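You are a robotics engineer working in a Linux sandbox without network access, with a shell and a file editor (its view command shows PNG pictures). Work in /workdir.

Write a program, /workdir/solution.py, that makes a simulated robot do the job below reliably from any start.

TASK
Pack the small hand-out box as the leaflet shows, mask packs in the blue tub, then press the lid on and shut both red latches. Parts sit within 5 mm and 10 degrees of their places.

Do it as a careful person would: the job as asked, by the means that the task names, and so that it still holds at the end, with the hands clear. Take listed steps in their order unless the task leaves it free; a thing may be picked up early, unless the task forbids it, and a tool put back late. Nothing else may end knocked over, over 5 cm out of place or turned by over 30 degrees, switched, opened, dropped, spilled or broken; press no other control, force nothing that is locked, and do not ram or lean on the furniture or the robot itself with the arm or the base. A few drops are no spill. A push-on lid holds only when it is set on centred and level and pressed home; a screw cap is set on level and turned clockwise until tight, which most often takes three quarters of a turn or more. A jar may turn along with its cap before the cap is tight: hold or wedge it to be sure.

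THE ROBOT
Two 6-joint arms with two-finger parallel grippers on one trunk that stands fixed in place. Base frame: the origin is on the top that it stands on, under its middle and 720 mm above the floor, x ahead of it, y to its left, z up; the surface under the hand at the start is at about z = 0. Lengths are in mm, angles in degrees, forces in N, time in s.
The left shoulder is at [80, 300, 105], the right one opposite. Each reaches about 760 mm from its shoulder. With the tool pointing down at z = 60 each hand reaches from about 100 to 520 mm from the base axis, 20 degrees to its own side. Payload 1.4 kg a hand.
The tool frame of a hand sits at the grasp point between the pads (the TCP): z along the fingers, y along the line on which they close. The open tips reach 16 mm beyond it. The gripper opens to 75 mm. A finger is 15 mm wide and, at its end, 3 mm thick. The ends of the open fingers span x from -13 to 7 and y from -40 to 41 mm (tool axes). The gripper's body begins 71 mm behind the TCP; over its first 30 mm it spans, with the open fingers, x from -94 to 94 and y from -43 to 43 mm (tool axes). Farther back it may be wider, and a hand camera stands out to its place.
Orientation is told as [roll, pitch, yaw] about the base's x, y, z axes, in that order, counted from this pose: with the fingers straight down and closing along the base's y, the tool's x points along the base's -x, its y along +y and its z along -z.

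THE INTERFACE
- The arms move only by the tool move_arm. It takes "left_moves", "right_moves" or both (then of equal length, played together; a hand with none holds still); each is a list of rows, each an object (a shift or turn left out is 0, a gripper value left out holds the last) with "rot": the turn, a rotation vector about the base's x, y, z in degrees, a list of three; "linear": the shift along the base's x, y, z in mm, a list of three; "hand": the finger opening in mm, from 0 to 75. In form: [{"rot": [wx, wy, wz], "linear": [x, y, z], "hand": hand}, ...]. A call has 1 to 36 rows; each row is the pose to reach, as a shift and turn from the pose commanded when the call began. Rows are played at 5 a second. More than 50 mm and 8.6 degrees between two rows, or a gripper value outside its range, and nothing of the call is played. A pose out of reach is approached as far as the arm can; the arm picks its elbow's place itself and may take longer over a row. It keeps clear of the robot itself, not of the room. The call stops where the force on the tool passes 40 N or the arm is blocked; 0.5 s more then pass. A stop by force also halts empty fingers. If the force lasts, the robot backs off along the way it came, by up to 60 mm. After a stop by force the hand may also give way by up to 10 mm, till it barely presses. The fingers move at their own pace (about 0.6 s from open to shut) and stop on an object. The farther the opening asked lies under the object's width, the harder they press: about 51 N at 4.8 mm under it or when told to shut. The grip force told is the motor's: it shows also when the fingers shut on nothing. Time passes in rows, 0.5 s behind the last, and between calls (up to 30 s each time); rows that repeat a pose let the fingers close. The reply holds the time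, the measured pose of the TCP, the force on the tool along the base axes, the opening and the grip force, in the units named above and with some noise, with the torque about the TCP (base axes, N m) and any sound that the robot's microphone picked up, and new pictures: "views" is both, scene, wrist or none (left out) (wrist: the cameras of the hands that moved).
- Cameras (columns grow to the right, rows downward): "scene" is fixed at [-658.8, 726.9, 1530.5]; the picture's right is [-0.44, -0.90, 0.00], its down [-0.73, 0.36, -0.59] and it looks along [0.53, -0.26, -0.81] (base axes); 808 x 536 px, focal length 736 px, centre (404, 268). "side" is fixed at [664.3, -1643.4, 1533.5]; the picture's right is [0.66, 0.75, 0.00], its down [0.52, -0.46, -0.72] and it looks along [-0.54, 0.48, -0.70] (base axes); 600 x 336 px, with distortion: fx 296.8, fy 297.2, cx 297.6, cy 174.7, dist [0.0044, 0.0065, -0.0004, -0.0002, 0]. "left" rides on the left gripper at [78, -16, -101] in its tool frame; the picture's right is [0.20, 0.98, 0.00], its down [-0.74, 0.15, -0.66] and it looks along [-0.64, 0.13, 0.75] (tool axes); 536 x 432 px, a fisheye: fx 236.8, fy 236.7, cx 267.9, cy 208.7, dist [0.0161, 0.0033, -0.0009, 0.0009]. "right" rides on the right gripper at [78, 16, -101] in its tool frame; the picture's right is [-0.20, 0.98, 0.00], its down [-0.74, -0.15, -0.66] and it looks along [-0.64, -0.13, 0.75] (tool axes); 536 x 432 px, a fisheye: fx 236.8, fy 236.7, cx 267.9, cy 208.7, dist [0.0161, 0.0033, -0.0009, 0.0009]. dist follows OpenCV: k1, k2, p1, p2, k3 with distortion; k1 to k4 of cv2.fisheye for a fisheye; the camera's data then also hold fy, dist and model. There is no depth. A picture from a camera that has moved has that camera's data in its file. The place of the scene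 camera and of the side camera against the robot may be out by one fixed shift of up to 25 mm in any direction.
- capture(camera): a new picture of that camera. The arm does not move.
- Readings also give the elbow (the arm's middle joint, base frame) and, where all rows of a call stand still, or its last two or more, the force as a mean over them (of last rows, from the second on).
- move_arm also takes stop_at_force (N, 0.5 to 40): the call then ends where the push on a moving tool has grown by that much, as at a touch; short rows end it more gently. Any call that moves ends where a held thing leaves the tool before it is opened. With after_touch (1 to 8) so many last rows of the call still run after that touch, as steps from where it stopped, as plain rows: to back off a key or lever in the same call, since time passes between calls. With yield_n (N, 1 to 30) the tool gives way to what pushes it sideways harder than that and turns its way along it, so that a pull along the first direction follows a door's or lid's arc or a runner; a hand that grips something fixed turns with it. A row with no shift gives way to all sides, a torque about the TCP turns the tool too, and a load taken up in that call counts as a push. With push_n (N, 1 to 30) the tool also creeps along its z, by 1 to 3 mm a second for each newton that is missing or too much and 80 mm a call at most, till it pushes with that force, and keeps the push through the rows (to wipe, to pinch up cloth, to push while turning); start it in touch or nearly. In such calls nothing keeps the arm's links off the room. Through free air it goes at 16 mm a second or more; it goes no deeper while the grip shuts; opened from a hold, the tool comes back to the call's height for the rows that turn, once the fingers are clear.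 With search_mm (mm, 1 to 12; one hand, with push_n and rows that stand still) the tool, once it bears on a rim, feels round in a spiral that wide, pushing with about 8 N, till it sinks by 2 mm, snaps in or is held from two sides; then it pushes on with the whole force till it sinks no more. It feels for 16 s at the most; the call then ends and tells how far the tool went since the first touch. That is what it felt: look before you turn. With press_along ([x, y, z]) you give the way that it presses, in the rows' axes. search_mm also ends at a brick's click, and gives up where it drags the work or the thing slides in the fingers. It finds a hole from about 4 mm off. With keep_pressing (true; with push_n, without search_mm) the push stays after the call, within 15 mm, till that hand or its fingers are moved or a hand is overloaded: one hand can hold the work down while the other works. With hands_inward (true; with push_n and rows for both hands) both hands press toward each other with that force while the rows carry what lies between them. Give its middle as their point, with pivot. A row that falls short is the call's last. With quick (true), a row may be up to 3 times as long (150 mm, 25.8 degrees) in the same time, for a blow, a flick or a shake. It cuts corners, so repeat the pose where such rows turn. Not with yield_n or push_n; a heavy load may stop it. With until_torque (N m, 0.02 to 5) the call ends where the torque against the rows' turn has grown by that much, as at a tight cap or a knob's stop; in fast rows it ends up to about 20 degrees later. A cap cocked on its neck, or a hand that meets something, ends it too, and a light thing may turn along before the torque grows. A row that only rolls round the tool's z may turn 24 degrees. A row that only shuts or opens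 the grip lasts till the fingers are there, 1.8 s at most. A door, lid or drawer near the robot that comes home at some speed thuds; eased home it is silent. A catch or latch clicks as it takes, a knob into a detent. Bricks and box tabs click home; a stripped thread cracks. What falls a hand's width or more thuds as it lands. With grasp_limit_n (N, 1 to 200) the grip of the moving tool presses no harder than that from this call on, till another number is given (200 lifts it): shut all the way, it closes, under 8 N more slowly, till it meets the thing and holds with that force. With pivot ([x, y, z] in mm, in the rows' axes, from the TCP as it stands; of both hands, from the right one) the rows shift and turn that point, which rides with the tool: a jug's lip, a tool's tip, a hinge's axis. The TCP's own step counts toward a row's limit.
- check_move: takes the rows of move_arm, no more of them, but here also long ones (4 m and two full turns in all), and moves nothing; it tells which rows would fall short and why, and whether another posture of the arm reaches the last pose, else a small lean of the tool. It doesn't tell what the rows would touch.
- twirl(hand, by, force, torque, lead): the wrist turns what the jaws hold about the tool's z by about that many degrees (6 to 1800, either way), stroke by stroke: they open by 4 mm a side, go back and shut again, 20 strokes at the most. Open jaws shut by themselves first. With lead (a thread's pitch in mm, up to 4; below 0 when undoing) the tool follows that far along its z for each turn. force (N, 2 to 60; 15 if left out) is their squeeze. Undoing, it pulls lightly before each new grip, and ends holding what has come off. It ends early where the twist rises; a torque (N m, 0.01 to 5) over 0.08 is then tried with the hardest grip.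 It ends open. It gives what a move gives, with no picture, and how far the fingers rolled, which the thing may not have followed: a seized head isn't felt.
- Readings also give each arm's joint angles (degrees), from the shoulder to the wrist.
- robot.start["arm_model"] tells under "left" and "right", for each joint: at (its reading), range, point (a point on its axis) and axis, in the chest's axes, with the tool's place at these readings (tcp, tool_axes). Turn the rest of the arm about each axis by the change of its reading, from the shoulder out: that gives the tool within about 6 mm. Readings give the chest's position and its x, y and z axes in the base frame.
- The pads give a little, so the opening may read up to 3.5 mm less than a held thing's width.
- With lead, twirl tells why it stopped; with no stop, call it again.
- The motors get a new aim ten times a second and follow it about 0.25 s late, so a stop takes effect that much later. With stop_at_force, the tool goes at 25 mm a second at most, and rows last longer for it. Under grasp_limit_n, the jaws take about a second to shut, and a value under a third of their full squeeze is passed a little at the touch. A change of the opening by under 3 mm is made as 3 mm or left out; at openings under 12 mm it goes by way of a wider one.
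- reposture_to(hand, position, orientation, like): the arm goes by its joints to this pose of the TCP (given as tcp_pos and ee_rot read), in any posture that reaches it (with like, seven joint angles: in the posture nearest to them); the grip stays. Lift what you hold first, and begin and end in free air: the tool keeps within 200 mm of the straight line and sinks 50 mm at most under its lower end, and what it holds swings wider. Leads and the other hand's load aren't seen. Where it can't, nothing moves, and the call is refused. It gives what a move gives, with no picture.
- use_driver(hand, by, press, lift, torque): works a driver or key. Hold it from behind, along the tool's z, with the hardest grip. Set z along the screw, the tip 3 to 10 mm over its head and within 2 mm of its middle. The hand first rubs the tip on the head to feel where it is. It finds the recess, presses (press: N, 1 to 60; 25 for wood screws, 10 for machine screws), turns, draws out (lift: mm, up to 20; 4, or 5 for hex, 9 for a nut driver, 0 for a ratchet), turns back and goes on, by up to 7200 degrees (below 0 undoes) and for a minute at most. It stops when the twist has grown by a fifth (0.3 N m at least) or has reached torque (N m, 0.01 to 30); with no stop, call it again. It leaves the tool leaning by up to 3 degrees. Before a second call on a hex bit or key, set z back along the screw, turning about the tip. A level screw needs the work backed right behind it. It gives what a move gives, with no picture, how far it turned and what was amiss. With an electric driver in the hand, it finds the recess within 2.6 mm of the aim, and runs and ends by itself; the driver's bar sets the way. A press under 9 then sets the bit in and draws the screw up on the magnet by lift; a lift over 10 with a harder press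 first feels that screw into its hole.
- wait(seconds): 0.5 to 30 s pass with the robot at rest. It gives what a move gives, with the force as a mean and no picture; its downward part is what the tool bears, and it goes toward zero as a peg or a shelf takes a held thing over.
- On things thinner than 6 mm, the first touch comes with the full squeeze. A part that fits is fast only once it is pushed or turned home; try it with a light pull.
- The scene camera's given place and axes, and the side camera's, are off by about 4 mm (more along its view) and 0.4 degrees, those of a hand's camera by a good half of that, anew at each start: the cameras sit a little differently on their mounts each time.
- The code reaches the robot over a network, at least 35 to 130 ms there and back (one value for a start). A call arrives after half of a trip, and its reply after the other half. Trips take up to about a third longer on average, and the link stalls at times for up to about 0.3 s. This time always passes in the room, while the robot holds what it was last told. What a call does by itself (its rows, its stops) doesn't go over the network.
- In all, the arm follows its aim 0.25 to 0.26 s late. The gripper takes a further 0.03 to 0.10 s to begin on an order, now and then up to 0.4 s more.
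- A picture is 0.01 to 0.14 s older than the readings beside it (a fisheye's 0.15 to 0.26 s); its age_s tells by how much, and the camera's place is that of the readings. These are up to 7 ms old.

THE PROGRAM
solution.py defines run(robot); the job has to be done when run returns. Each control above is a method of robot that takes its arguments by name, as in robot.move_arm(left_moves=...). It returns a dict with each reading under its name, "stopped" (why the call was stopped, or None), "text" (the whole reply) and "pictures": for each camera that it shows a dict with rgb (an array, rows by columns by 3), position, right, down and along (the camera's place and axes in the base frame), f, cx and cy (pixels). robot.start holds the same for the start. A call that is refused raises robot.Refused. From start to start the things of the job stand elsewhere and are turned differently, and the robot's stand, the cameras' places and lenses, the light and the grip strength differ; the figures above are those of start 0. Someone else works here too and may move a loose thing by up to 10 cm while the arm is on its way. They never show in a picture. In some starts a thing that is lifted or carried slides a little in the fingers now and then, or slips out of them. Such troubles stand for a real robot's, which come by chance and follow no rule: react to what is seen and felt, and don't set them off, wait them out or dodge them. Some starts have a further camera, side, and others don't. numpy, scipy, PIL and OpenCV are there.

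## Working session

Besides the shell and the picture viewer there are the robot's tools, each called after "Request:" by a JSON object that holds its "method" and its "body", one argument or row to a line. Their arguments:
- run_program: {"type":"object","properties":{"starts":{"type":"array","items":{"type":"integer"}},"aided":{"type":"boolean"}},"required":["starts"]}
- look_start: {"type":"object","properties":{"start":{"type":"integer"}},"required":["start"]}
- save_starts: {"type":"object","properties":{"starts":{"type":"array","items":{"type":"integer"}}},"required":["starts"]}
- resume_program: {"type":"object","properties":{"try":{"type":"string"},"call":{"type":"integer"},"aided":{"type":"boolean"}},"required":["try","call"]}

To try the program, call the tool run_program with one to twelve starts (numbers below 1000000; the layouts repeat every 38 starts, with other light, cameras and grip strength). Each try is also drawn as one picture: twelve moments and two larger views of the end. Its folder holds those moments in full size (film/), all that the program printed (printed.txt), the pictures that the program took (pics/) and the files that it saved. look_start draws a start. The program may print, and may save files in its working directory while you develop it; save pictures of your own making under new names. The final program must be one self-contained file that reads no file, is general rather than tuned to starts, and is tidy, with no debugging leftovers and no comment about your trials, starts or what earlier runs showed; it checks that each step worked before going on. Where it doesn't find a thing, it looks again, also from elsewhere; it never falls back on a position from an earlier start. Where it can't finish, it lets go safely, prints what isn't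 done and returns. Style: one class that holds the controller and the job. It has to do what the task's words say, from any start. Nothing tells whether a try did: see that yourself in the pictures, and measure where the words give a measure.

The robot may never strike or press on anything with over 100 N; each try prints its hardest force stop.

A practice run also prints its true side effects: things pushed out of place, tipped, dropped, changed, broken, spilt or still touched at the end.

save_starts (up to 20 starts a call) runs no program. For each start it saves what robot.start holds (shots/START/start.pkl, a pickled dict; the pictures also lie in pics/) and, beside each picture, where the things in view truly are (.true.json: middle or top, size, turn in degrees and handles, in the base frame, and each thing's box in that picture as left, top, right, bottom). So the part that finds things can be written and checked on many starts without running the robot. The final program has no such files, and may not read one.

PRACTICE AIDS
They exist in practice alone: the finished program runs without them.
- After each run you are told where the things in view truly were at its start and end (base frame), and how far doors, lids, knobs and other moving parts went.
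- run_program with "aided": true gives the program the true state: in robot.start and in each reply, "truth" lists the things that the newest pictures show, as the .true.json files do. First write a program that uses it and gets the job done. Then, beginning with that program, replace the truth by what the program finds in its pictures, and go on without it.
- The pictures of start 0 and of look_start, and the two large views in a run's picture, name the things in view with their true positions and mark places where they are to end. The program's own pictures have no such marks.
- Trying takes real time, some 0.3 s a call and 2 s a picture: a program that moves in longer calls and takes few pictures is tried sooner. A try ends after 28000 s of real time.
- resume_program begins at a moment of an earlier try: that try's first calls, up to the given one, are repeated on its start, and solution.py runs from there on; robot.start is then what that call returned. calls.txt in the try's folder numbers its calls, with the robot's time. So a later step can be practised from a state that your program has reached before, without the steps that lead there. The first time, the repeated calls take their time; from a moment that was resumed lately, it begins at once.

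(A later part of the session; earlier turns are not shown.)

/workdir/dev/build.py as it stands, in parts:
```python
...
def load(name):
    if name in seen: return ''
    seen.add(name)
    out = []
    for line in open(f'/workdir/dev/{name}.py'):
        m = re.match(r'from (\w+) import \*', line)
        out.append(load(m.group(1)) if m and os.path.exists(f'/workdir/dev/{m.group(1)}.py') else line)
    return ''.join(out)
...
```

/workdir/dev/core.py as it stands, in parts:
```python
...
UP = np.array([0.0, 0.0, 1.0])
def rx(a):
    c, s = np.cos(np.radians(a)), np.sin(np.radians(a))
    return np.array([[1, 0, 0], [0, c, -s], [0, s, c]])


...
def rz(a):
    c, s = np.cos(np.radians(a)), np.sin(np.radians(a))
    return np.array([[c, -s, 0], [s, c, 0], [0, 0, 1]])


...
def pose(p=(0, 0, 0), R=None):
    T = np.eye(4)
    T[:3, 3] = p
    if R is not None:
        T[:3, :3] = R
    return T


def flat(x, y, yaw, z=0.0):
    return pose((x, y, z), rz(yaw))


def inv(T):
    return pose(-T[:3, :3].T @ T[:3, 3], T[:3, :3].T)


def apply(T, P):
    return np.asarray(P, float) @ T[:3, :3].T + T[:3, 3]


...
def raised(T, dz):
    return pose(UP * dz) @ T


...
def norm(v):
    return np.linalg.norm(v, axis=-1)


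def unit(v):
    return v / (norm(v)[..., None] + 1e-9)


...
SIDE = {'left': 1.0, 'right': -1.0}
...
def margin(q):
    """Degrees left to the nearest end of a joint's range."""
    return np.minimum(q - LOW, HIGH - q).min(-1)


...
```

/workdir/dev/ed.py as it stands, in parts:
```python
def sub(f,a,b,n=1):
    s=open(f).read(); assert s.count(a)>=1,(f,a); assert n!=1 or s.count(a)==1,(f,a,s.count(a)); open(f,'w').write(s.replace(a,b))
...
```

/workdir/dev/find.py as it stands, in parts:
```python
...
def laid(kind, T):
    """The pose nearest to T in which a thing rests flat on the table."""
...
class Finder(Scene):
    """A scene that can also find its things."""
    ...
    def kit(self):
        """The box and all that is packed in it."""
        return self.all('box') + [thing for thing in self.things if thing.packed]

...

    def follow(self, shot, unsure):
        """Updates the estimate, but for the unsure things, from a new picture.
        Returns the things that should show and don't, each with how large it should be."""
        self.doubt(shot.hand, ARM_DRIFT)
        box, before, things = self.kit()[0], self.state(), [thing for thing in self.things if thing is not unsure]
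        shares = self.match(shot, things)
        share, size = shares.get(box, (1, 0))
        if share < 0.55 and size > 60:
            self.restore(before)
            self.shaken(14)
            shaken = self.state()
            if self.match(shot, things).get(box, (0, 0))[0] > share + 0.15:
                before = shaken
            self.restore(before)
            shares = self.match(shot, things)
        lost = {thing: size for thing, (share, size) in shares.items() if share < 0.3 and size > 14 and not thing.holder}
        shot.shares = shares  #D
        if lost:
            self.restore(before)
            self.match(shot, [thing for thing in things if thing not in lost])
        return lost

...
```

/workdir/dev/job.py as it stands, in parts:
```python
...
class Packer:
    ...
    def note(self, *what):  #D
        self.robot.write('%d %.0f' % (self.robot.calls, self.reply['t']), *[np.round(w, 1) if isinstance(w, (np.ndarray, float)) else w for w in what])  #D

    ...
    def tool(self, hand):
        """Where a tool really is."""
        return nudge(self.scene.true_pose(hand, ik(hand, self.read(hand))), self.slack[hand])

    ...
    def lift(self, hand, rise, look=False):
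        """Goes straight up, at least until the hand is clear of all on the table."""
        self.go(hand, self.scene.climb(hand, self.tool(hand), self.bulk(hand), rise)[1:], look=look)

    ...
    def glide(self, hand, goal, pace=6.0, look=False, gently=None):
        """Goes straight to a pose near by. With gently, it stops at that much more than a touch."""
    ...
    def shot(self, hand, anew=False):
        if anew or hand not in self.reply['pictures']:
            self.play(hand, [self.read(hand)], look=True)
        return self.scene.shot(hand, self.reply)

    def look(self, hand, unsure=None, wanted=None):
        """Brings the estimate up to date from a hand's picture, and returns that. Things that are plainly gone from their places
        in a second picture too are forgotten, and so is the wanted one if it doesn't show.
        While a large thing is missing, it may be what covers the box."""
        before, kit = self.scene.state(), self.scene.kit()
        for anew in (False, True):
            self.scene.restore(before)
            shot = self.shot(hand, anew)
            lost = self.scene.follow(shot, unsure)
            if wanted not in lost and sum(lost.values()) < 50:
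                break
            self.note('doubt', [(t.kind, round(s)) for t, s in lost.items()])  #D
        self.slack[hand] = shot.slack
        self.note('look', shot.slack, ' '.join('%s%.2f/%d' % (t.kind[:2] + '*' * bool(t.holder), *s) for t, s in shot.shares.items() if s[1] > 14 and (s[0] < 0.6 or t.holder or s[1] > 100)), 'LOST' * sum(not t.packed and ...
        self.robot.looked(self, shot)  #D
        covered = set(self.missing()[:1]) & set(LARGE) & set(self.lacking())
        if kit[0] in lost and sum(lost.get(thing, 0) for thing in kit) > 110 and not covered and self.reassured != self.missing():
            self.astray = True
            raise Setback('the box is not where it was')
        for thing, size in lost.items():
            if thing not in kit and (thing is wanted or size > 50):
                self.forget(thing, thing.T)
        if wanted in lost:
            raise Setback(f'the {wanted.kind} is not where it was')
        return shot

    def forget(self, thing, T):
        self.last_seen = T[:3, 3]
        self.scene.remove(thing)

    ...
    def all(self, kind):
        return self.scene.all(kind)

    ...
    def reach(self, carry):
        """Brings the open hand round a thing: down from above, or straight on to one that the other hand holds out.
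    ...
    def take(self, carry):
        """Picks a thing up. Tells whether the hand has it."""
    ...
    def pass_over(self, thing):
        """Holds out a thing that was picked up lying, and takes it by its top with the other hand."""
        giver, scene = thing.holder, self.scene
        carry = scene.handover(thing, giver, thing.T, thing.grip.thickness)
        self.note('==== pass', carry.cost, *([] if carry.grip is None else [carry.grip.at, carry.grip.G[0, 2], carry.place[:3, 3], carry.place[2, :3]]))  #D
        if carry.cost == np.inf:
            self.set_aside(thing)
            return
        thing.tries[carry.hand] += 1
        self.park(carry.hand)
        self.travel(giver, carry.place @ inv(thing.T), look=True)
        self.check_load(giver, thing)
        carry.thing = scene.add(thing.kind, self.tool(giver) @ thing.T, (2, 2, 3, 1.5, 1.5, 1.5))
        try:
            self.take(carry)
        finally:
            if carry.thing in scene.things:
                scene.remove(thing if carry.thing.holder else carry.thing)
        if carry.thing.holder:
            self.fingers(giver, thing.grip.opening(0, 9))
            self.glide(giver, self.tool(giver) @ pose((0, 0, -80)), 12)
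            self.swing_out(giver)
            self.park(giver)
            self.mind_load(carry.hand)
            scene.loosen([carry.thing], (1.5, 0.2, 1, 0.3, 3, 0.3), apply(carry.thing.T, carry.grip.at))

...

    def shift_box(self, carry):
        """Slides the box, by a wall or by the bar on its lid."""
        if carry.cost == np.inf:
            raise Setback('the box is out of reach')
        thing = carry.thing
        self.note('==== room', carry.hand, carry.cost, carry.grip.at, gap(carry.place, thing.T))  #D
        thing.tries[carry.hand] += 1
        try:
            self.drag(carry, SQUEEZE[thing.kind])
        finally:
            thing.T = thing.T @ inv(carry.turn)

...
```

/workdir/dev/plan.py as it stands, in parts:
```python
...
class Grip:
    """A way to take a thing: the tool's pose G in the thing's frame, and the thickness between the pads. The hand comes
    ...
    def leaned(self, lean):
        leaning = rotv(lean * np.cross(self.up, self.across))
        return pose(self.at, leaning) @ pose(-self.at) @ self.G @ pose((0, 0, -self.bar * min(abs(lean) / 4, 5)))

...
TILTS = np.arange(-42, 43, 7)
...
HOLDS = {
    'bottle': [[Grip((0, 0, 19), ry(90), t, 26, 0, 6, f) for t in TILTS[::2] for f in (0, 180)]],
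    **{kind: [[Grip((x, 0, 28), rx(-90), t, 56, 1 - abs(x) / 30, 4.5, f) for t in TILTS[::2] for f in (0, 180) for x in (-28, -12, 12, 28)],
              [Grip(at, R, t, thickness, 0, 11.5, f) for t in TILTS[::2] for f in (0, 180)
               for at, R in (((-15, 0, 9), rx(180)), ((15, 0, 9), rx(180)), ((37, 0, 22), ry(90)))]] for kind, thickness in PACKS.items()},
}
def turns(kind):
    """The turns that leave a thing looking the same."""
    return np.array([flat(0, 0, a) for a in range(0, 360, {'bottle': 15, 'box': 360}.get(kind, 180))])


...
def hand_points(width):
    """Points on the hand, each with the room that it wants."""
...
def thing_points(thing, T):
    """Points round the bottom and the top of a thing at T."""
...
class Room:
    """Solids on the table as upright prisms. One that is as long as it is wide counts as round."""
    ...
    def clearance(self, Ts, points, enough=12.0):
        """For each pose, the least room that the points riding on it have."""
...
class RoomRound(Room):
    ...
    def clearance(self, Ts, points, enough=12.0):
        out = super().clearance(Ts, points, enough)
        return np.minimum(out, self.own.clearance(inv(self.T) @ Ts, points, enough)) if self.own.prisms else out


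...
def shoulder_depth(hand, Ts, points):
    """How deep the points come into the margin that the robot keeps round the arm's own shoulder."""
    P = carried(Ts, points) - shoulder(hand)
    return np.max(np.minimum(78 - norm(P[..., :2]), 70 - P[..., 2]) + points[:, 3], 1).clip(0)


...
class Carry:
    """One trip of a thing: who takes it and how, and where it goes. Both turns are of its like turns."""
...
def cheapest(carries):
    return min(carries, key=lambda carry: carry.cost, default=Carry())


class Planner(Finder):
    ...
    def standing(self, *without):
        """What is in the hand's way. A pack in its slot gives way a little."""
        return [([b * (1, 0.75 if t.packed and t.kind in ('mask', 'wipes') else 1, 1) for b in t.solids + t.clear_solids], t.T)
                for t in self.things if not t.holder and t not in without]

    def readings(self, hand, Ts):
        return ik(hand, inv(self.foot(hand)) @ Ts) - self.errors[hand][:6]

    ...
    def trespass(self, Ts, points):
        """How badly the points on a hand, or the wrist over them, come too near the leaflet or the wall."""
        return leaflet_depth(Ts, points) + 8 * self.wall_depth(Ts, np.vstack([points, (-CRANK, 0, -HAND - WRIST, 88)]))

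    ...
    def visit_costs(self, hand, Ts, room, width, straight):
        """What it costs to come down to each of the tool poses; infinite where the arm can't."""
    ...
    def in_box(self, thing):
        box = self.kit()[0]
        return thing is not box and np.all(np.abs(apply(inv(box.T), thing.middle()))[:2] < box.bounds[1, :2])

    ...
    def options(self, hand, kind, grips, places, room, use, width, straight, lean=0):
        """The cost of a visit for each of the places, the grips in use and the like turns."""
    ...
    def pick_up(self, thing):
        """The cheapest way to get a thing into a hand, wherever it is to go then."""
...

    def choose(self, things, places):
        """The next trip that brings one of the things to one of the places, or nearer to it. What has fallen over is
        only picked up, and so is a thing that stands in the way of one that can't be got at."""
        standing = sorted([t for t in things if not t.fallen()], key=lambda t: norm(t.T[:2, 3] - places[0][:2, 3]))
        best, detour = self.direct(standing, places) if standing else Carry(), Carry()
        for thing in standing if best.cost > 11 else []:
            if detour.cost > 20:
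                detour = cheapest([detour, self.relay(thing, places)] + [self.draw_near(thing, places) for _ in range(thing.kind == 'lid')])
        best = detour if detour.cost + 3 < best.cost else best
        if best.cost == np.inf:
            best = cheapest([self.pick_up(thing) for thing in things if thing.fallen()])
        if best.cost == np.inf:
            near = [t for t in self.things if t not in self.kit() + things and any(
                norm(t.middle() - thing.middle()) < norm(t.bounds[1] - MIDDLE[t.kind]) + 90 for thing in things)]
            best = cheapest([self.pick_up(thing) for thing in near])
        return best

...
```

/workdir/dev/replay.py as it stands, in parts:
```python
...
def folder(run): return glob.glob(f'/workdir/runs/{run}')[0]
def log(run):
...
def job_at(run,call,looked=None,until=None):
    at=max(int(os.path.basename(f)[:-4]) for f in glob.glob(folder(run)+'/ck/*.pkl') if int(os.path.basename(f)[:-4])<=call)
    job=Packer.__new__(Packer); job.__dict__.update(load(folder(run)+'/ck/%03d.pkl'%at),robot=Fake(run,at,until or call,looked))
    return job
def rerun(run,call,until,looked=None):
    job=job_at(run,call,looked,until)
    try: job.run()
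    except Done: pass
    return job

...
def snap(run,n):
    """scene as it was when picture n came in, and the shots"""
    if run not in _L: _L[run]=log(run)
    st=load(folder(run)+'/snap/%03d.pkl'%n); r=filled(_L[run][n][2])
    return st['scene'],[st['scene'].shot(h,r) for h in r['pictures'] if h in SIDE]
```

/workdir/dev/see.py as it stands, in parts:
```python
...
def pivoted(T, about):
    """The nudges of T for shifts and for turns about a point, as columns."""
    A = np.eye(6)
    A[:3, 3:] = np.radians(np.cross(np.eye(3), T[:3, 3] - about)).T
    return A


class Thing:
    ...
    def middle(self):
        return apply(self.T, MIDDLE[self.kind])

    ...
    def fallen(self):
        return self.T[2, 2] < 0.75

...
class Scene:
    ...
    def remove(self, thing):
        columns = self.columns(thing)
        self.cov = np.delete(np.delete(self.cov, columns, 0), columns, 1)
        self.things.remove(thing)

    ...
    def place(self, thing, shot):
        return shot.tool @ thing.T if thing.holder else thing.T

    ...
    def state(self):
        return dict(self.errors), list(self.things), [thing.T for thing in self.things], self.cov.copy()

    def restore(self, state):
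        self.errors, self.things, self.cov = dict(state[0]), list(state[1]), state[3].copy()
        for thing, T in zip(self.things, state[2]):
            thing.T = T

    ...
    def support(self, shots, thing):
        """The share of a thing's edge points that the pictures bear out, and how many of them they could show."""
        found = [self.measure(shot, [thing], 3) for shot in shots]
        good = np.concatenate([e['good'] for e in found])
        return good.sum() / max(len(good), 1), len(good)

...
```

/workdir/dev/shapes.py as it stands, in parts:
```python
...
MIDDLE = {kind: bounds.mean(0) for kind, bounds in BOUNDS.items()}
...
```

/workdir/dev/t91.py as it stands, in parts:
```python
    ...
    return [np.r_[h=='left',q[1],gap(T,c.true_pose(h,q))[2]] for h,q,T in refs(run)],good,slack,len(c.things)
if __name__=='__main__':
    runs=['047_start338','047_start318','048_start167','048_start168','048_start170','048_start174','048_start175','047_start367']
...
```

View /workdir/dev/v/a.png

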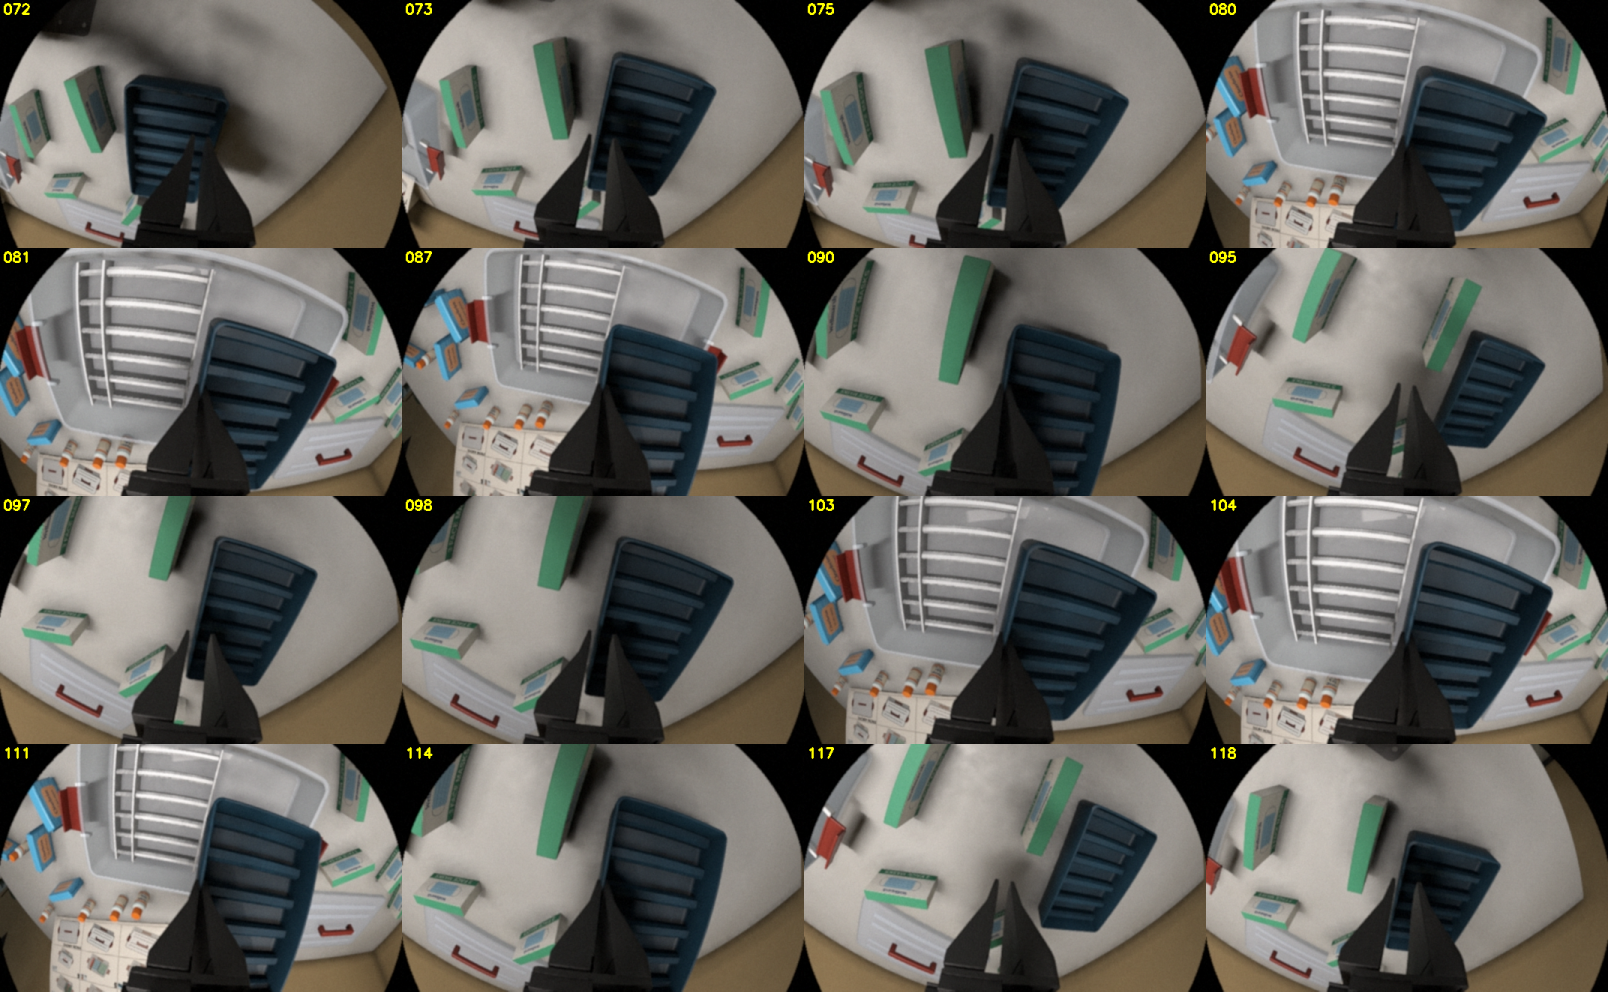

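```bash
cd /workdir/dev; ls ../runs/056_start184/ck; grep -h "====" ../runs/056_start184/notes.txt | cut -c1-150; cat > t101.py <<'E'
from replay import *
st = load(folder('056_start184') + '/ck/019.pkl'); sc = st['scene']
ms = sc.all('mask'); m = min(ms, key=lambda t: norm(t.T[:2,3]-(164,336)))
for t in ms:
    if t is not m: sc.remove(t)
print(sc.all('box')[0].T[:3,3])
m.T = laid('mask', pose((167,350,9), rz(3) @ rx(90)) @ pose(-MIDDLE['mask']))
print(m.T, m.middle())
print(sc.pick_up(m).cost)
hand='left'
room = Room(sc.standing(m))
for g in HOLDS['mask'][0]:
    for S in turns('mask'):
        T = m.T @ S @ g.G
        if T[2,2] > -0.5: continue
        q = sc.readings(hand, T[None])[0]; q2 = sc.readings(hand, raised(T,25)[None])[0]
        if margin(q) > -12: print(g.at, g.tilt, q, round(margin(q),1), round(margin(q2),1), room.clearance(T[None], hand_points(70)), shoulder_depth(hand, T[None], hand_points(70)))
E
python3 t101.py
```

```text
000.pkl
019.pkl
032.pkl
044.pkl
059.pkl
073.pkl
085.pkl
19 66 ==== tub left 4.6 lean 0 at [54.  0. 37.] [552.6 328.8] -> [-79.   0.   4.] 
32 117 ==== mask left 1.5 lean 0 at [ 0.  0. 47.] [308.5 400.6] -> [ 0. 34.  3.] 
44 152 ==== mask left 1.9 lean 0 at [ 0.  0. 47.] [188.6 686.2] -> [0. 0. 3.] 
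59 195 ==== mask left 2.1 lean 0 at [ 0.  0. 47.] [206.1 543. ] -> [ 0. 68.  3.] 
73 238 ==== mask left 2.1 lean 0 at [ 0.  0. 47.] [135.6 430.8] -> [  0. -34.   3.] 
85 274 ==== mask left 12.1 lean 12 at [32.  0. 47.] [167.  336.6] -> [  0. -68.   3.] 
[336.3 148.8  -0.1]
[[  1.    0.    0.1 165.5]
 [  0.1   0.   -1.  378. ]
 [  0.    1.    0.    9. ]
 [  0.    0.    0.    1. ]] [167. 350.   9.]
inf
[-28.   0.  28.] -42 [-85.3 -64.3 163.   77.4  48.7 -82.1] 10.6 6.2 [-58.7] [74.7]
[-12.   0.  28.] -42 [-65.9 -70.6 164.3  67.1  53.6 -57.9] 10.7 16.5 [-49.] [65.]
[12.  0. 28.] -42 [-45.8 -70.2 165.9  54.   62.9 -37. ] 9.1 14.9 [-50.2] [66.2]
[28.  0. 28.] -42 [-37.5 -66.1 166.3  46.4  67.6 -29.4] 8.7 14.4 [-53.6] [69.6]
[-28.   0.  28.] -28 [-44.7 -62.7 160.3  63.9  71.8 -40.6] 14.7 19.6 [-37.3] [53.3]
[-12.   0.  28.] -28 [-36.7 -58.9 160.3  57.9  74.8 -32.9] 14.7 20.5 [-43.3] [59.3]
[12.  0. 28.] -28 [-28.8 -51.6 159.5  49.8  78.1 -25.5] 15.5 21.2 [-53.5] [69.5]
[28.  0. 28.] -28 [-25.3 -46.4 158.5  44.9  79.6 -22.2] 16.5 22.1 [-51.1] [67.1]
[-28.   0.  28.] -14 [-27.7 -44.9 155.5  59.8  84.1 -26.4] 19.5 22.1 [-45.3] [61.3]
[-12.   0.  28.] -14 [-24.4 -40.1 154.1  56.   84.8 -23.2] 20.9 25.6 [-52.6] [68.6]
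[12.  0. 28.] -14 [-20.8 -32.9 151.6  51.2  85.6 -19.6] 23.4 28.6 [-49.7] [65.7]
[28.  0. 28.] -14 [-19.  -28.3 149.5  48.5  86.  -17.8] 25.5 30.5 [-39.9] [55.9]
[-28.   0.  28.] 0 [-20.2 -26.2 149.2  60.1  89.8 -19.6] 25.8 21.0 [-53.6] [69.6]
[-12.   0.  28.] 0 [-18.5 -21.9 146.9  58.1  89.8 -17.8] 28.1 23.0 [-49.] [65.]
[12.  0. 28.] 0 [-16.5 -15.7 142.9  55.9  89.8 -15.8] 32.1 25.3 [-32.6] [48.6]
[28.  0. 28.] 0 [-15.4 -11.8 140.1  54.9  89.8 -14.7] 33.1 26.5 [-19.] [35.]
[-28.   0.  28.] 14 [-16.3  -8.7 142.2  63.3  93.  -15.3] 24.7 17.8 [-40.1] [56.1]
[-12.   0.  28.] 14 [-15.3  -5.  139.1  62.8  92.8 -14.3] 25.2 18.5 [-27.5] [43.5]
[12.  0. 28.] 14 [-14.    0.2 134.1  62.6  92.4 -13. ] 25.4 19.0 [-8.5] [22.2]
[28.  0. 28.] 14 [-13.2   3.6 130.6  62.7  92.3 -12.3] 25.3 19.0 [-8.1] [7.2]
[-28.   0.  28.] 14 [-84.2 -61.7 162.6  79.8  76.4  96.7] 8.2 3.3 [-65.1] [81.1]
[-12.   0.  28.] 14 [-65.  -61.9 162.8  75.6  77.8 116.3] 1.7 1.5 [-60.1] [76.1]
[-28.   0.  28.] 28 [-14.1   7.5 135.   68.2  95.  -12.2] 19.8 13.3 [-12.4] [28.4]
[-12.   0.  28.] 28 [-13.3  10.6 131.2  68.9  94.7 -11.5] 19.1 12.8 [-6.8] [13.7]
[12.  0. 28.] 28 [-12.4  15.1 125.4  70.3  94.2 -10.7] 17.7 11.8 [-10.4] [0.]
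[28.  0. 28.] 28 [-11.8  18.1 121.4  71.4  94.  -10.2] 16.6 10.9 [-13.8] [0.]
[-28.   0.  28.] 28 [-128.6  -45.5  166.7   78.5   67.8   48.8] 8.3 1.7 [-64.2] [80.2]
[-12.   0.  28.] 28 [-111.7  -53.4  167.7   78.1   63.9   66.8] 7.3 3.0 [-65.5] [81.5]
[12.  0. 28.] 28 [-80.2 -64.3 168.7  71.9  63.  102. ] 6.3 10.9 [-65.7] [81.7]
[28.  0. 28.] 28 [-61.9 -66.8 169.4  65.2  66.4 122. ] -4.0 -4.1 [-63.] [78.4]
[-28.   0.  28.] 42 [-12.8  22.7 127.7  74.3  96.4  -9.6] 13.7 7.9 [-6.9] [4.5]
[-12.   0.  28.] 42 [-12.2  25.3 123.6  76.   96.   -9.2] 12.0 6.5 [-7.2] [0.]
[12.  0. 28.] 42 [-11.4  29.2 117.1  78.6  95.5  -8.6] 9.4 4.3 [-26.9] [0.]
[28.  0. 28.] 42 [-11.   31.8 112.6  80.5  95.2  -8.3] 7.5 2.6 [-31.8] [0.]
[-28.   0.  28.] 42 [-147.8  -16.3  168.    67.    67.5   25.6] 0.2 0.4 [-60.5] [76.5]
[-12.   0.  28.] 42 [-139.1  -22.8  170.6   67.6   62.6   33.5] 4.4 8.4 [-61.3] [77.3]
[12.  0. 28.] 42 [-118.4  -37.8  173.8   67.7   53.1   55.3] 1.2 6.1 [-65.7] [81.7]
[28.  0. 28.] 42 [-98.5 -53.3 175.4  65.6  48.5  80.3] -0.4 5.0 [-63.6] [79.6]
```

```bash
cd /workdir/dev; python3 - <<'E'
import cv2, numpy as np,glob
ims=[]
fs=[f for f in sorted(glob.glob('/workdir/runs/055_start184/pics/*_left.png')) if int(f.split('/')[-1][:3])>=86][:12]
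for f in fs:
    im=cv2.imread(f)[:330]; cv2.putText(im,f.split('/')[-1][:3],(4,18),0,0.6,(0,255,255),2); ims.append(cv2.resize(im,None,fx=.75,fy=.75,interpolation=cv2.INTER_AREA))
cv2.imwrite('/workdir/dev/v/a.png',np.vstack([np.hstack(ims[i:i+4]) for i in (0,4,8)]))
E
```

```text
(no output)
```

View /workdir/dev/v/a.png

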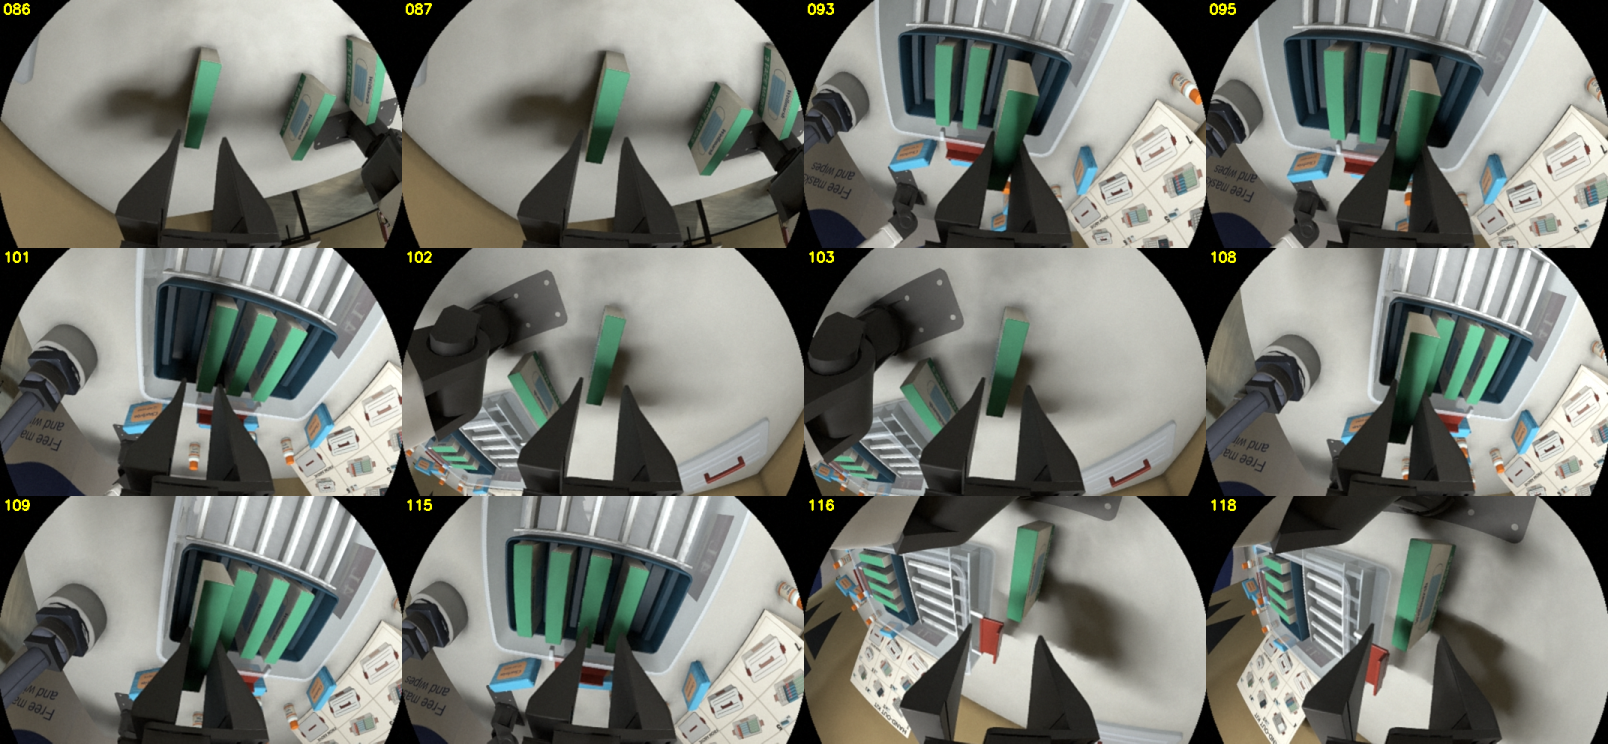

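```bash
cd /workdir/dev; ls ../runs/055_start184/pics | grep png | tail -22 | tr '\n' ' '; sed -n 86,112p ../runs/055_start184/calls.txt | tr '\n' ';'; python3 - <<'E'
import cv2, numpy as np,glob
ims=[]
fs=[f for f in sorted(glob.glob('/workdir/runs/055_start184/pics/*_left.png')) if int(f.split('/')[-1][:3])>=118][:8]
for f in fs:
    im=cv2.imread(f)[:330]; cv2.putText(im,f.split('/')[-1][:3],(4,18),0,0.6,(0,255,255),2); ims.append(cv2.resize(im,None,fx=.75,fy=.75,interpolation=cv2.INTER_AREA))
cv2.imwrite('/workdir/dev/v/a.png',np.vstack([np.hstack(ims[i:i+4]) for i in (0,4)]))
E
sed -n 50,113p shapes.py
```

```text
142_left.png 143_left.png 144_left.png 146_left.png 147_left.png 148_left.png 149_left.png 151_left.png 152_left.png 153_left.png 154_left.png 156_left.png 157_left.png 158_left.png 159_left.png 160_left.png 162_left.png 163_left.png 164_left.png 165_left.png 166_left.png 168_left.png 86 275.6 s move_arm;87 282.3 s move_arm;88 285.7 s move_arm;89 288.2 s move_arm;90 290.7 s move_arm;91 293.5 s move_arm;92 295.4 s move_arm;93 296.9 s wait;94 301.7 s move_arm;95 306.9 s move_arm;96 312.8 s move_arm;97 314.3 s move_arm;98 320.4 s move_arm;99 326.7 s move_arm;100 332.1 s move_arm;101 334.4 s move_arm;102 340.0 s move_arm;103 345.2 s move_arm;104 350.8 s move_arm;105 355.8 s move_arm;106 361.1 s move_arm;107 366.1 s move_arm;108 371.5 s move_arm;109 376.6 s move_arm;110 381.9 s move_arm;111 387.1 s move_arm;112 392.4 s move_arm;# The slots of a row, and the ribs between them.
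SLOTS, RIBS = np.arange(-2, 3) * 34.0, np.arange(-2.5, 3) * 34.0
# What the cameras see of each kind, in its own frame.
MARKS = {
    'box': [line(2.3, rounded(146.7, 105, 13.8, 73.9), (146.7, 91.2, 73.9)),
            *[line(1.5, (x, -92, 28.2), (x, 92, 28.2)) for x in (-20.6, 87.2, 119.3)],
            *[line(3.5, (-12, y, 19.8), (78, y, 19.8)) for y in RIBS],
            *[line(2.5, (95, y, 23.3), (111, y, 23.3)) for y in RIBS],
            *[outline(RED, OPEN_LATCH * (s, 1, 1)) for s in (1, -1)]],
    'tub': [outline(DARK, rounded(55.5, 94.5, 6, 41.9), rounded(52.9, 92.4, 6, 0)),
            *[line(4, (-40, y, 18), (40, y, 18)) for y in RIBS]],
    'mask': [outline(GREEN, rounded(49.6, 8.5, 0.1, 56, 2)),
             *[outline(BLUE, corners(slab(-22.7, 22.7, y, y, 20.2, 41.9)), facing=(0, 1, 0)) for y in (-9, 9)],
             *[outline(GREEN, corners(slab(-48.6, 48.6, y, y, 1.8, 14.5)), facing=(0, 1, 0)) for y in (-9, 9)]],
    'wipes': [outline(BLUE, *[rounded(45.7 - i, 10 - i, 4.5 - i, z, 3) for i, z in ((4, 0), (0, 4), (0, 53.5), (4, 57.5))]),
              *[outline(ORANGE, rounded(30.2, 16.7, 6, y, 3)[:, [0, 2, 1]] + (0, 0, 28.6), facing=(0, 1, 0)) for y in (-10.5, 10.5)]],
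    'bottle': [outline(ORANGE, ring(8.7, 50.5), ring(8.7, 65.4)),
               *[line(1.8, ring(13.1, z), (13.1, 0, z), colour=ORANGE, facing=(1, 1, 0)) for z in (9.9, 34)]],
    'lid': [outline(RED, pebble(slab(-60.5, 60.5, -8.7, 8.7, 26.3, 36), 2.3)),
            *[outline(RED, pebble(slab(s * 49.8, s * 59.9, -8.4, 8.4, 8.2, 29.3), 1)) for s in (1, -1)],
            *[outline(LIGHT, corners(slab(-121.8, 121.8, y - 7.6, y + 7.6, 8, 8))) for y in (-76.6, -40.8, 40.8, 76.6)]],
    'fingers': [(DARK, -1.0, np.array([(5.1, -18.9, -42), (3.5, -6.3, -9), (4.3, -1.9, 16),
                                       (4.3, 1.9, 16), (3.5, 6.3, -9), (5.1, 18.9, -42)]), None)],
}
# The blocks that each kind is made of: those that hide what is behind them, and those that are seen through.
SOLIDS = {
    'box': [slab(-22, -19, -97, 97, 0, 28), slab(85.7, 88.7, -97, 97, 0, 28), slab(117.8, 120.8, -97, 97, 0, 28),
            *[slab(-20, 120, y - 3.5, y + 3.5, 0, 22) for y in RIBS], slab(157, 191, -35, 35, 51, 70), slab(-191, -157, -35, 35, 51, 70),
            *[slab(-149, 149, y, y + 5, 69, 74) for y in (-107, 102)], *[slab(x, x + 5, -107, 107, 69, 74) for x in (-149, 144)]],
    'tub': [slab(-56, -52, -95, 95, 0, 44), slab(52, 56, -95, 95, 0, 44), slab(-56, 56, -95, -91, 0, 44), slab(-56, 56, 91, 95, 0, 44),
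            *[slab(-53, 53, y - 4.5, y + 4.5, 0, 19) for y in RIBS]],
    'mask': [slab(-50, 50, -9, 9, 0, 56)],
    'wipes': [slab(-44.5, 44.5, -10.5, 10.5, 0, 56), slab(-50, 50, -0.7, 0.7, 0, 56)],
    'bottle': [slab(-12, 12, -12, 12, 0, 45), slab(-8.5, 8.5, -8.5, 8.5, 45, 66)],
    'lid': [slab(-59, 59, -7.5, 7.5, 27, 35), slab(-59, -51, -7.5, 7.5, 8, 27), slab(51, 59, -7.5, 7.5, 8, 27)],
    'fingers': [slab(0, 0, 0, 0, 0, 0)],
}
CLEAR_SOLIDS = {
    'box': [slab(-150, -141, -107, 107, 0, 75), slab(141, 150, -107, 107, 0, 75),
            slab(-150, 150, -107, -99, 0, 75), slab(-150, 150, 99, 107, 0, 75)],
    'lid': [slab(-153, 153, -111, 111, 0, 7)],
}
BOUNDS = {kind: np.array([np.min(SOLIDS[kind] + CLEAR_SOLIDS.get(kind, []), (0, 1)), np.max(SOLIDS[kind] + CLEAR_SOLIDS.get(kind, []), (0, 1))])
          for kind in SOLIDS}
BOUNDS['box'] = slab(-150, 150, -107, 107, 0, 75)
MIDDLE = {kind: bounds.mean(0) for kind, bounds in BOUNDS.items()}
# A finger's sections: place along the tool, back edge, thickness.
FINGER = ((16.5, -10, 2.8), (-9, -31, 7), (-38, -65, 18), (-54, -94, 24))


def finger(width, side, part):
    """Corners of one of the three convex pieces of a finger, in tool axes."""
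    return np.array([[x, side * (width / 2 + y), z] for z, back, thick in FINGER[part:part + 2]
                     for x in (7.5, back) for y in (0, thick)])


def limbs(hand, tool):
    """The parts of an arm with its tool at a pose, each as a pose and blocks."""
    q = ik(hand, tool)
    points, R = chain(hand, q)[0], rz(-SIDE[hand] * q[0])
    return [(pose(points[1], R @ ry(q[1])), [slab(-45, 45, -50, 50, -45, 305)]),
            (pose(points[2], R @ ry(q[1] + q[2] - 90)), [slab(-40, 285, -45, 45, -20, 100)]),
            (tool, [slab(-32, 10, -38, 38, -20, 2), slab(-70, 10, -50, 50, -60, -20),
                    slab(-100, 100, -50, 50, -130, -60), slab(-95, 5, -50, 50, -260, -130)])]
```

View /workdir/dev/v/a.png

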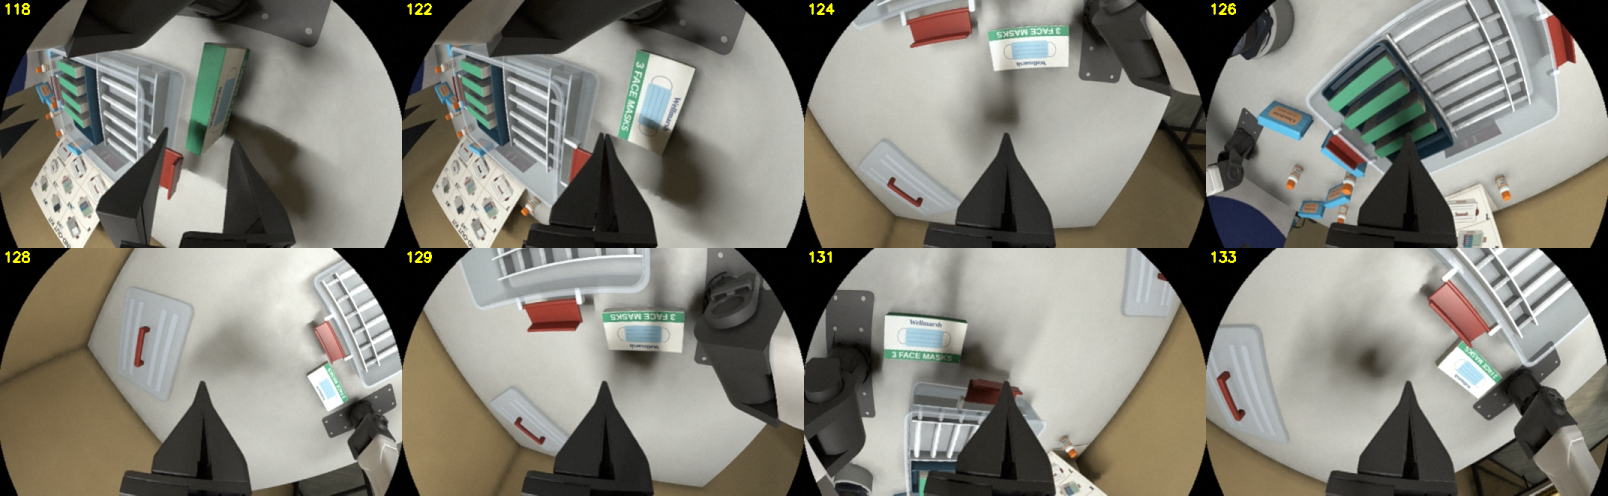

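```bash
cd /workdir/dev; mkdir -p /tmp/dev_bak13; cp *.py /tmp/dev_bak13/; PYTHONPATH=. python3 - <<'E'
from ed import *
sub('find.py', '''    def follow(self, shot, unsure):
        """Updates the estimate, but for the unsure things, from a new picture.
        Returns the things that should show and don't, each with how large it should be."""
''', '''    def mistaken(self, shot, thing):
        """Whether a thing rather shows some way off along its length or width, where its ribs or sides would match in part."""
        start, matched = thing.T, []
        lengths = (34, 68) if thing.kind == 'box' else range(22, 95, 12)
        for shift in [np.zeros(3)] + [s * length * axis for axis in np.eye(3)[:2] for s in (1, -1) for length in lengths]:
            thing.T = start @ pose(shift)
            evidence = self.snap([shot], thing, pivoted(thing.T, thing.middle()) * (4, 4, 0.3, 0.2, 0.2, 2), (8, 5, 3))
            matched.append((evidence, np.prod(self.support([shot], thing))))
        thing.T = start
        shot.matched = matched  #D
        return bool(np.all(np.array(matched) > np.array(matched[0]) * (1, 1.15) + (12, 4), 1).any())

    def follow(self, shot, unsure, wanted):
        """Updates the estimate, but for the unsure thing, from a new picture. Returns the things that should show and don't,
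        each with how large it should be. The box and the wanted thing get a closer check."""
''')
sub('find.py', '''        lost = {thing: size for thing, (share, size) in shares.items() if share < 0.3 and size > 14 and not thing.holder}
''', '''        lost = {thing: size for thing, (share, size) in shares.items() if size > 14 and not thing.holder
                and (share < 0.3 or share < 0.8 and thing in (box, wanted) and self.mistaken(shot, thing))}
''')
sub('job.py', 'lost = self.scene.follow(shot, unsure)', 'lost = self.scene.follow(shot, unsure, wanted)')

sub('plan.py', '''    def choose(self, things, places):
        """The next trip that brings one of the things to one of the places, or nearer to it. What has fallen over is
        only picked up, and so is a thing that stands in the way of one that can't be got at."""
''', '''    def shove(self, thing):
        """The cheapest way to push a fallen thing with the fingertips over the table, to where it can be picked up."""
        kind, T, room, found = thing.kind, thing.T, Room(self.standing(thing)), []
        points, lengths = thing_points(thing, np.eye(4)), np.arange(10, 121, 10)
        for way in [s * unit(axis * (1, 1, 0)) @ rz(a) for axis in T[:3, :3].T if abs(axis[2]) < 0.7 for s in (1, -1) for a in (0, -20, 20)]:
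            ends = np.array([pose(length * way) @ T for length in lengths])
            blocked = np.cumsum(room.clearance(raised(ends, 9), points) - self.trespass(ends, points) < 0)
            onward = np.where(blocked, np.inf, lengths / 40) + np.min([
                self.options(hand, kind, HOLDS[kind][0], ends, room, range(len(HOLDS[kind][0])), 75, 25).min((1, 2)) for hand in SIDE], 0)
            k = np.argmin(np.maximum(onward[1:], onward[:-1])) + 1
            back = np.min((thing.bounds[1] - MIDDLE[kind]) / (np.abs(way @ T[:3, :3]) + 1e-6)) + 17
            at = apply(inv(T), thing.middle() * (1, 1, 0) - back * way + 8 * UP)
            grips = [Grip(at, T[:3, :3].T @ rz(spin), t, 0, 0, 0, bar=True) for spin in range(0, 360, 20) for t in TILTS[::2]]
            for hand, lean in [(hand, lean) for hand in SIDE for lean in (0, -15, 15, -30, 30) if onward[k] < np.inf]:
                tools, length = T @ np.array([grip.leaned(lean) for grip in grips]), lengths[k] + 10
                cost = np.max([self.visit_costs(hand, tools, Room(self.standing()), 14, 25)] + [
                    self.visit_costs(hand, pose(share * length * way) @ tools, room, 14, 25) for share in (0.3, 0.6, 1)], 0)
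                cost += onward[k] + (lean / 25) ** 2 + [grip.cost for grip in grips]
                found.append(Carry(cost.min(), hand, thing, grips[np.argmin(cost)], lean, np.eye(4), pose(length * way) @ T))
        return cheapest(found)

    def choose(self, things, places):
        """The next trip that brings one of the things to one of the places, or nearer to it. What has fallen over is
        only picked up or pushed into the open. A thing that stands in the way of one that can't be got at is picked up too."""
''')
sub('plan.py', '''            best = cheapest([self.pick_up(thing) for thing in things if thing.fallen()])
''', '''            best = cheapest([self.pick_up(thing) for thing in things if thing.fallen()])
        if best.cost == np.inf:
            best = cheapest([self.shove(thing) for thing in things if thing.fallen() and thing.kind in HOLDS and not self.in_box(thing)])
''')
sub('job.py', '''    def shift_box(self, carry):
''', '''    def shove(self, carry):
        """Pushes a fallen thing over the table. It is then to be looked for."""
        hand, thing, move = carry.hand, carry.thing, carry.place @ inv(carry.thing.T)
        self.note('==== shove', hand, carry.cost, move[:3, 3], 'lean', carry.lean, 'tilt', carry.grip.tilt)  #D
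        if self.reach(carry):
            self.glide(hand, move @ thing.T @ carry.grip.leaned(carry.lean), gently=8)
            self.glide(hand, pose(-10 * unit(move[:3, 3]) + 5 * UP) @ self.tool(hand))
            self.lift(hand, 35)
            self.forget(thing, carry.place)

    def shift_box(self, carry):
''')
sub('job.py', '''            self.take(carry)
            return
        final =''', '''            self.take(carry)
            return
        if carry.thing.fallen():
            self.shove(carry)
            return
        final =''')
E
cat > t101.py <<'E'
from replay import *
import time
st = load(folder('056_start184') + '/ck/019.pkl'); sc = st['scene']
ms = sc.all('mask'); m = min(ms, key=lambda t: norm(t.T[:2,3]-(164,336)))
for t in ms:
    if t is not m: sc.remove(t)
sc.all('box')[0].T = flat(257,134,87)
m.T = laid('mask', pose((169,350,9), rz(3) @ rx(90)) @ pose(-MIDDLE['mask']))
print(sc.pick_up(m).cost)
t=time.time(); c = sc.shove(m); print(time.time()-t, c.cost, c.hand, c.lean)
if c.grip: print(c.grip.tilt, (m.T@c.grip.leaned(c.lean)), c.place[:3,3]-m.T[:3,3])
E
python3 t101.py
cat > t102.py <<'E'
# false alarms and hits of mistaken()
from replay import *
import sys, time
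from multiprocessing import Pool
def work(run):
    out=[]; L=log(run)
    cks=sorted(int(os.path.basename(f)[:-4]) for f in glob.glob(folder(run)+'/ck/*.pkl'))
    orig=Finder.follow
    def follow(self, shot, unsure, wanted):
        before=self.state()
        if wanted is not None and len(out)%2==0 or np.random.rand()<0.12:
            t = wanted or self.kit()[0]
            ax = 1 if t.kind in ('tub','box') else 0
            d = np.random.choice((-1,1))*np.random.uniform(28,60)
            move = t.T @ pose(np.eye(3)[ax]*d) @ inv(t.T)
            for u in (self.kit() if t is self.kit()[0] else [t]): u.T = move @ u.T
            shot.matched=None
            lost=orig(self, shot, unsure, wanted)
            off=norm(t.T[:3,3]-before[2][self.things.index(t)][:3,3])
            out.append(('fake', run, t.kind, round(d), round(off), t in lost, np.round(shot.shares.get(t,(0,0)),2).tolist()))
            self.restore(before)
        lost=orig(self, shot, unsure, wanted)
        for t in lost:
            if shot.shares[t][0]>=0.3: out.append(('FALSE', run, t.kind, np.round(shot.shares[t],2).tolist(), np.round(shot.matched[0]).tolist(), np.round(max(shot.matched)).tolist()))
        out.append(('n',))
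        return lost
    Finder.follow=follow
    np.random.seed(1)
    for a,b in zip(cks[1:],cks[2:]):
        try: rerun(run,a,b)
        except Exception as e: out.append(('err',str(e)))
    Finder.follow=orig
    return out
if __name__=='__main__':
    with Pool(min(len(sys.argv)-1, os.cpu_count())) as p: res=sum(p.map(work, sys.argv[1:]),[])
    print(sum(r[0]=='n' for r in res),'looks')
    for r in res:
        if r[0] in ('FALSE','err'): print(r)
    fk_=[r for r in res if r[0]=='fake' and r[6][1]>14]
    for k in ('box','tub','mask','wipes','bottle','lid'):
        rs=[r for r in fk_ if r[2]==k]
        print(k, len(rs), 'refit', sum(r[4]<8 for r in rs), 'lost by share', sum(r[4]>=8 and r[6][0]<0.3 for r in rs), 'caught', sum(r[4]>=8 and r[6][0]>=0.3 and r[5] for r in rs), 'missed', [(r[3],r[4],r[6]) for r in rs if r[4]>=8 and not r[5]])
E
nproc; ls -d ../runs/05[0-6]* | tr '\n' ' '
```

```text
inf
2.3049654960632324 inf left 0
-42 [[ -0.7  -0.    0.7  93.3]
 [ -0.    1.    0.  322.6]
 [ -0.7   0.   -0.7  20.3]
 [  0.    0.    0.    1. ]] [119.7  50.8   0. ]
2
../runs/050_start167 ../runs/050_start168 ../runs/050_start169 ../runs/050_start170 ../runs/050_start171 ../runs/050_start173 ../runs/050_start174 ../runs/050_start176 ../runs/051_start173 ../runs/052_start167 ../runs/052_start173 ../runs/053_start167 ../runs/053_start173 ../runs/054_start168 ../runs/054_start169 ../runs/054_start170 ../runs/054_start171 ../runs/054_start174 ../runs/054_start176 ../runs/055_start177 ../runs/055_start178 ../runs/055_start179 ../runs/055_start180 ../runs/055_start181 ../runs/055_start182 ../runs/055_start183 ../runs/055_start184 ../runs/055_start185 ../runs/055_start186 ../runs/056_start178 ../runs/056_start184 
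```

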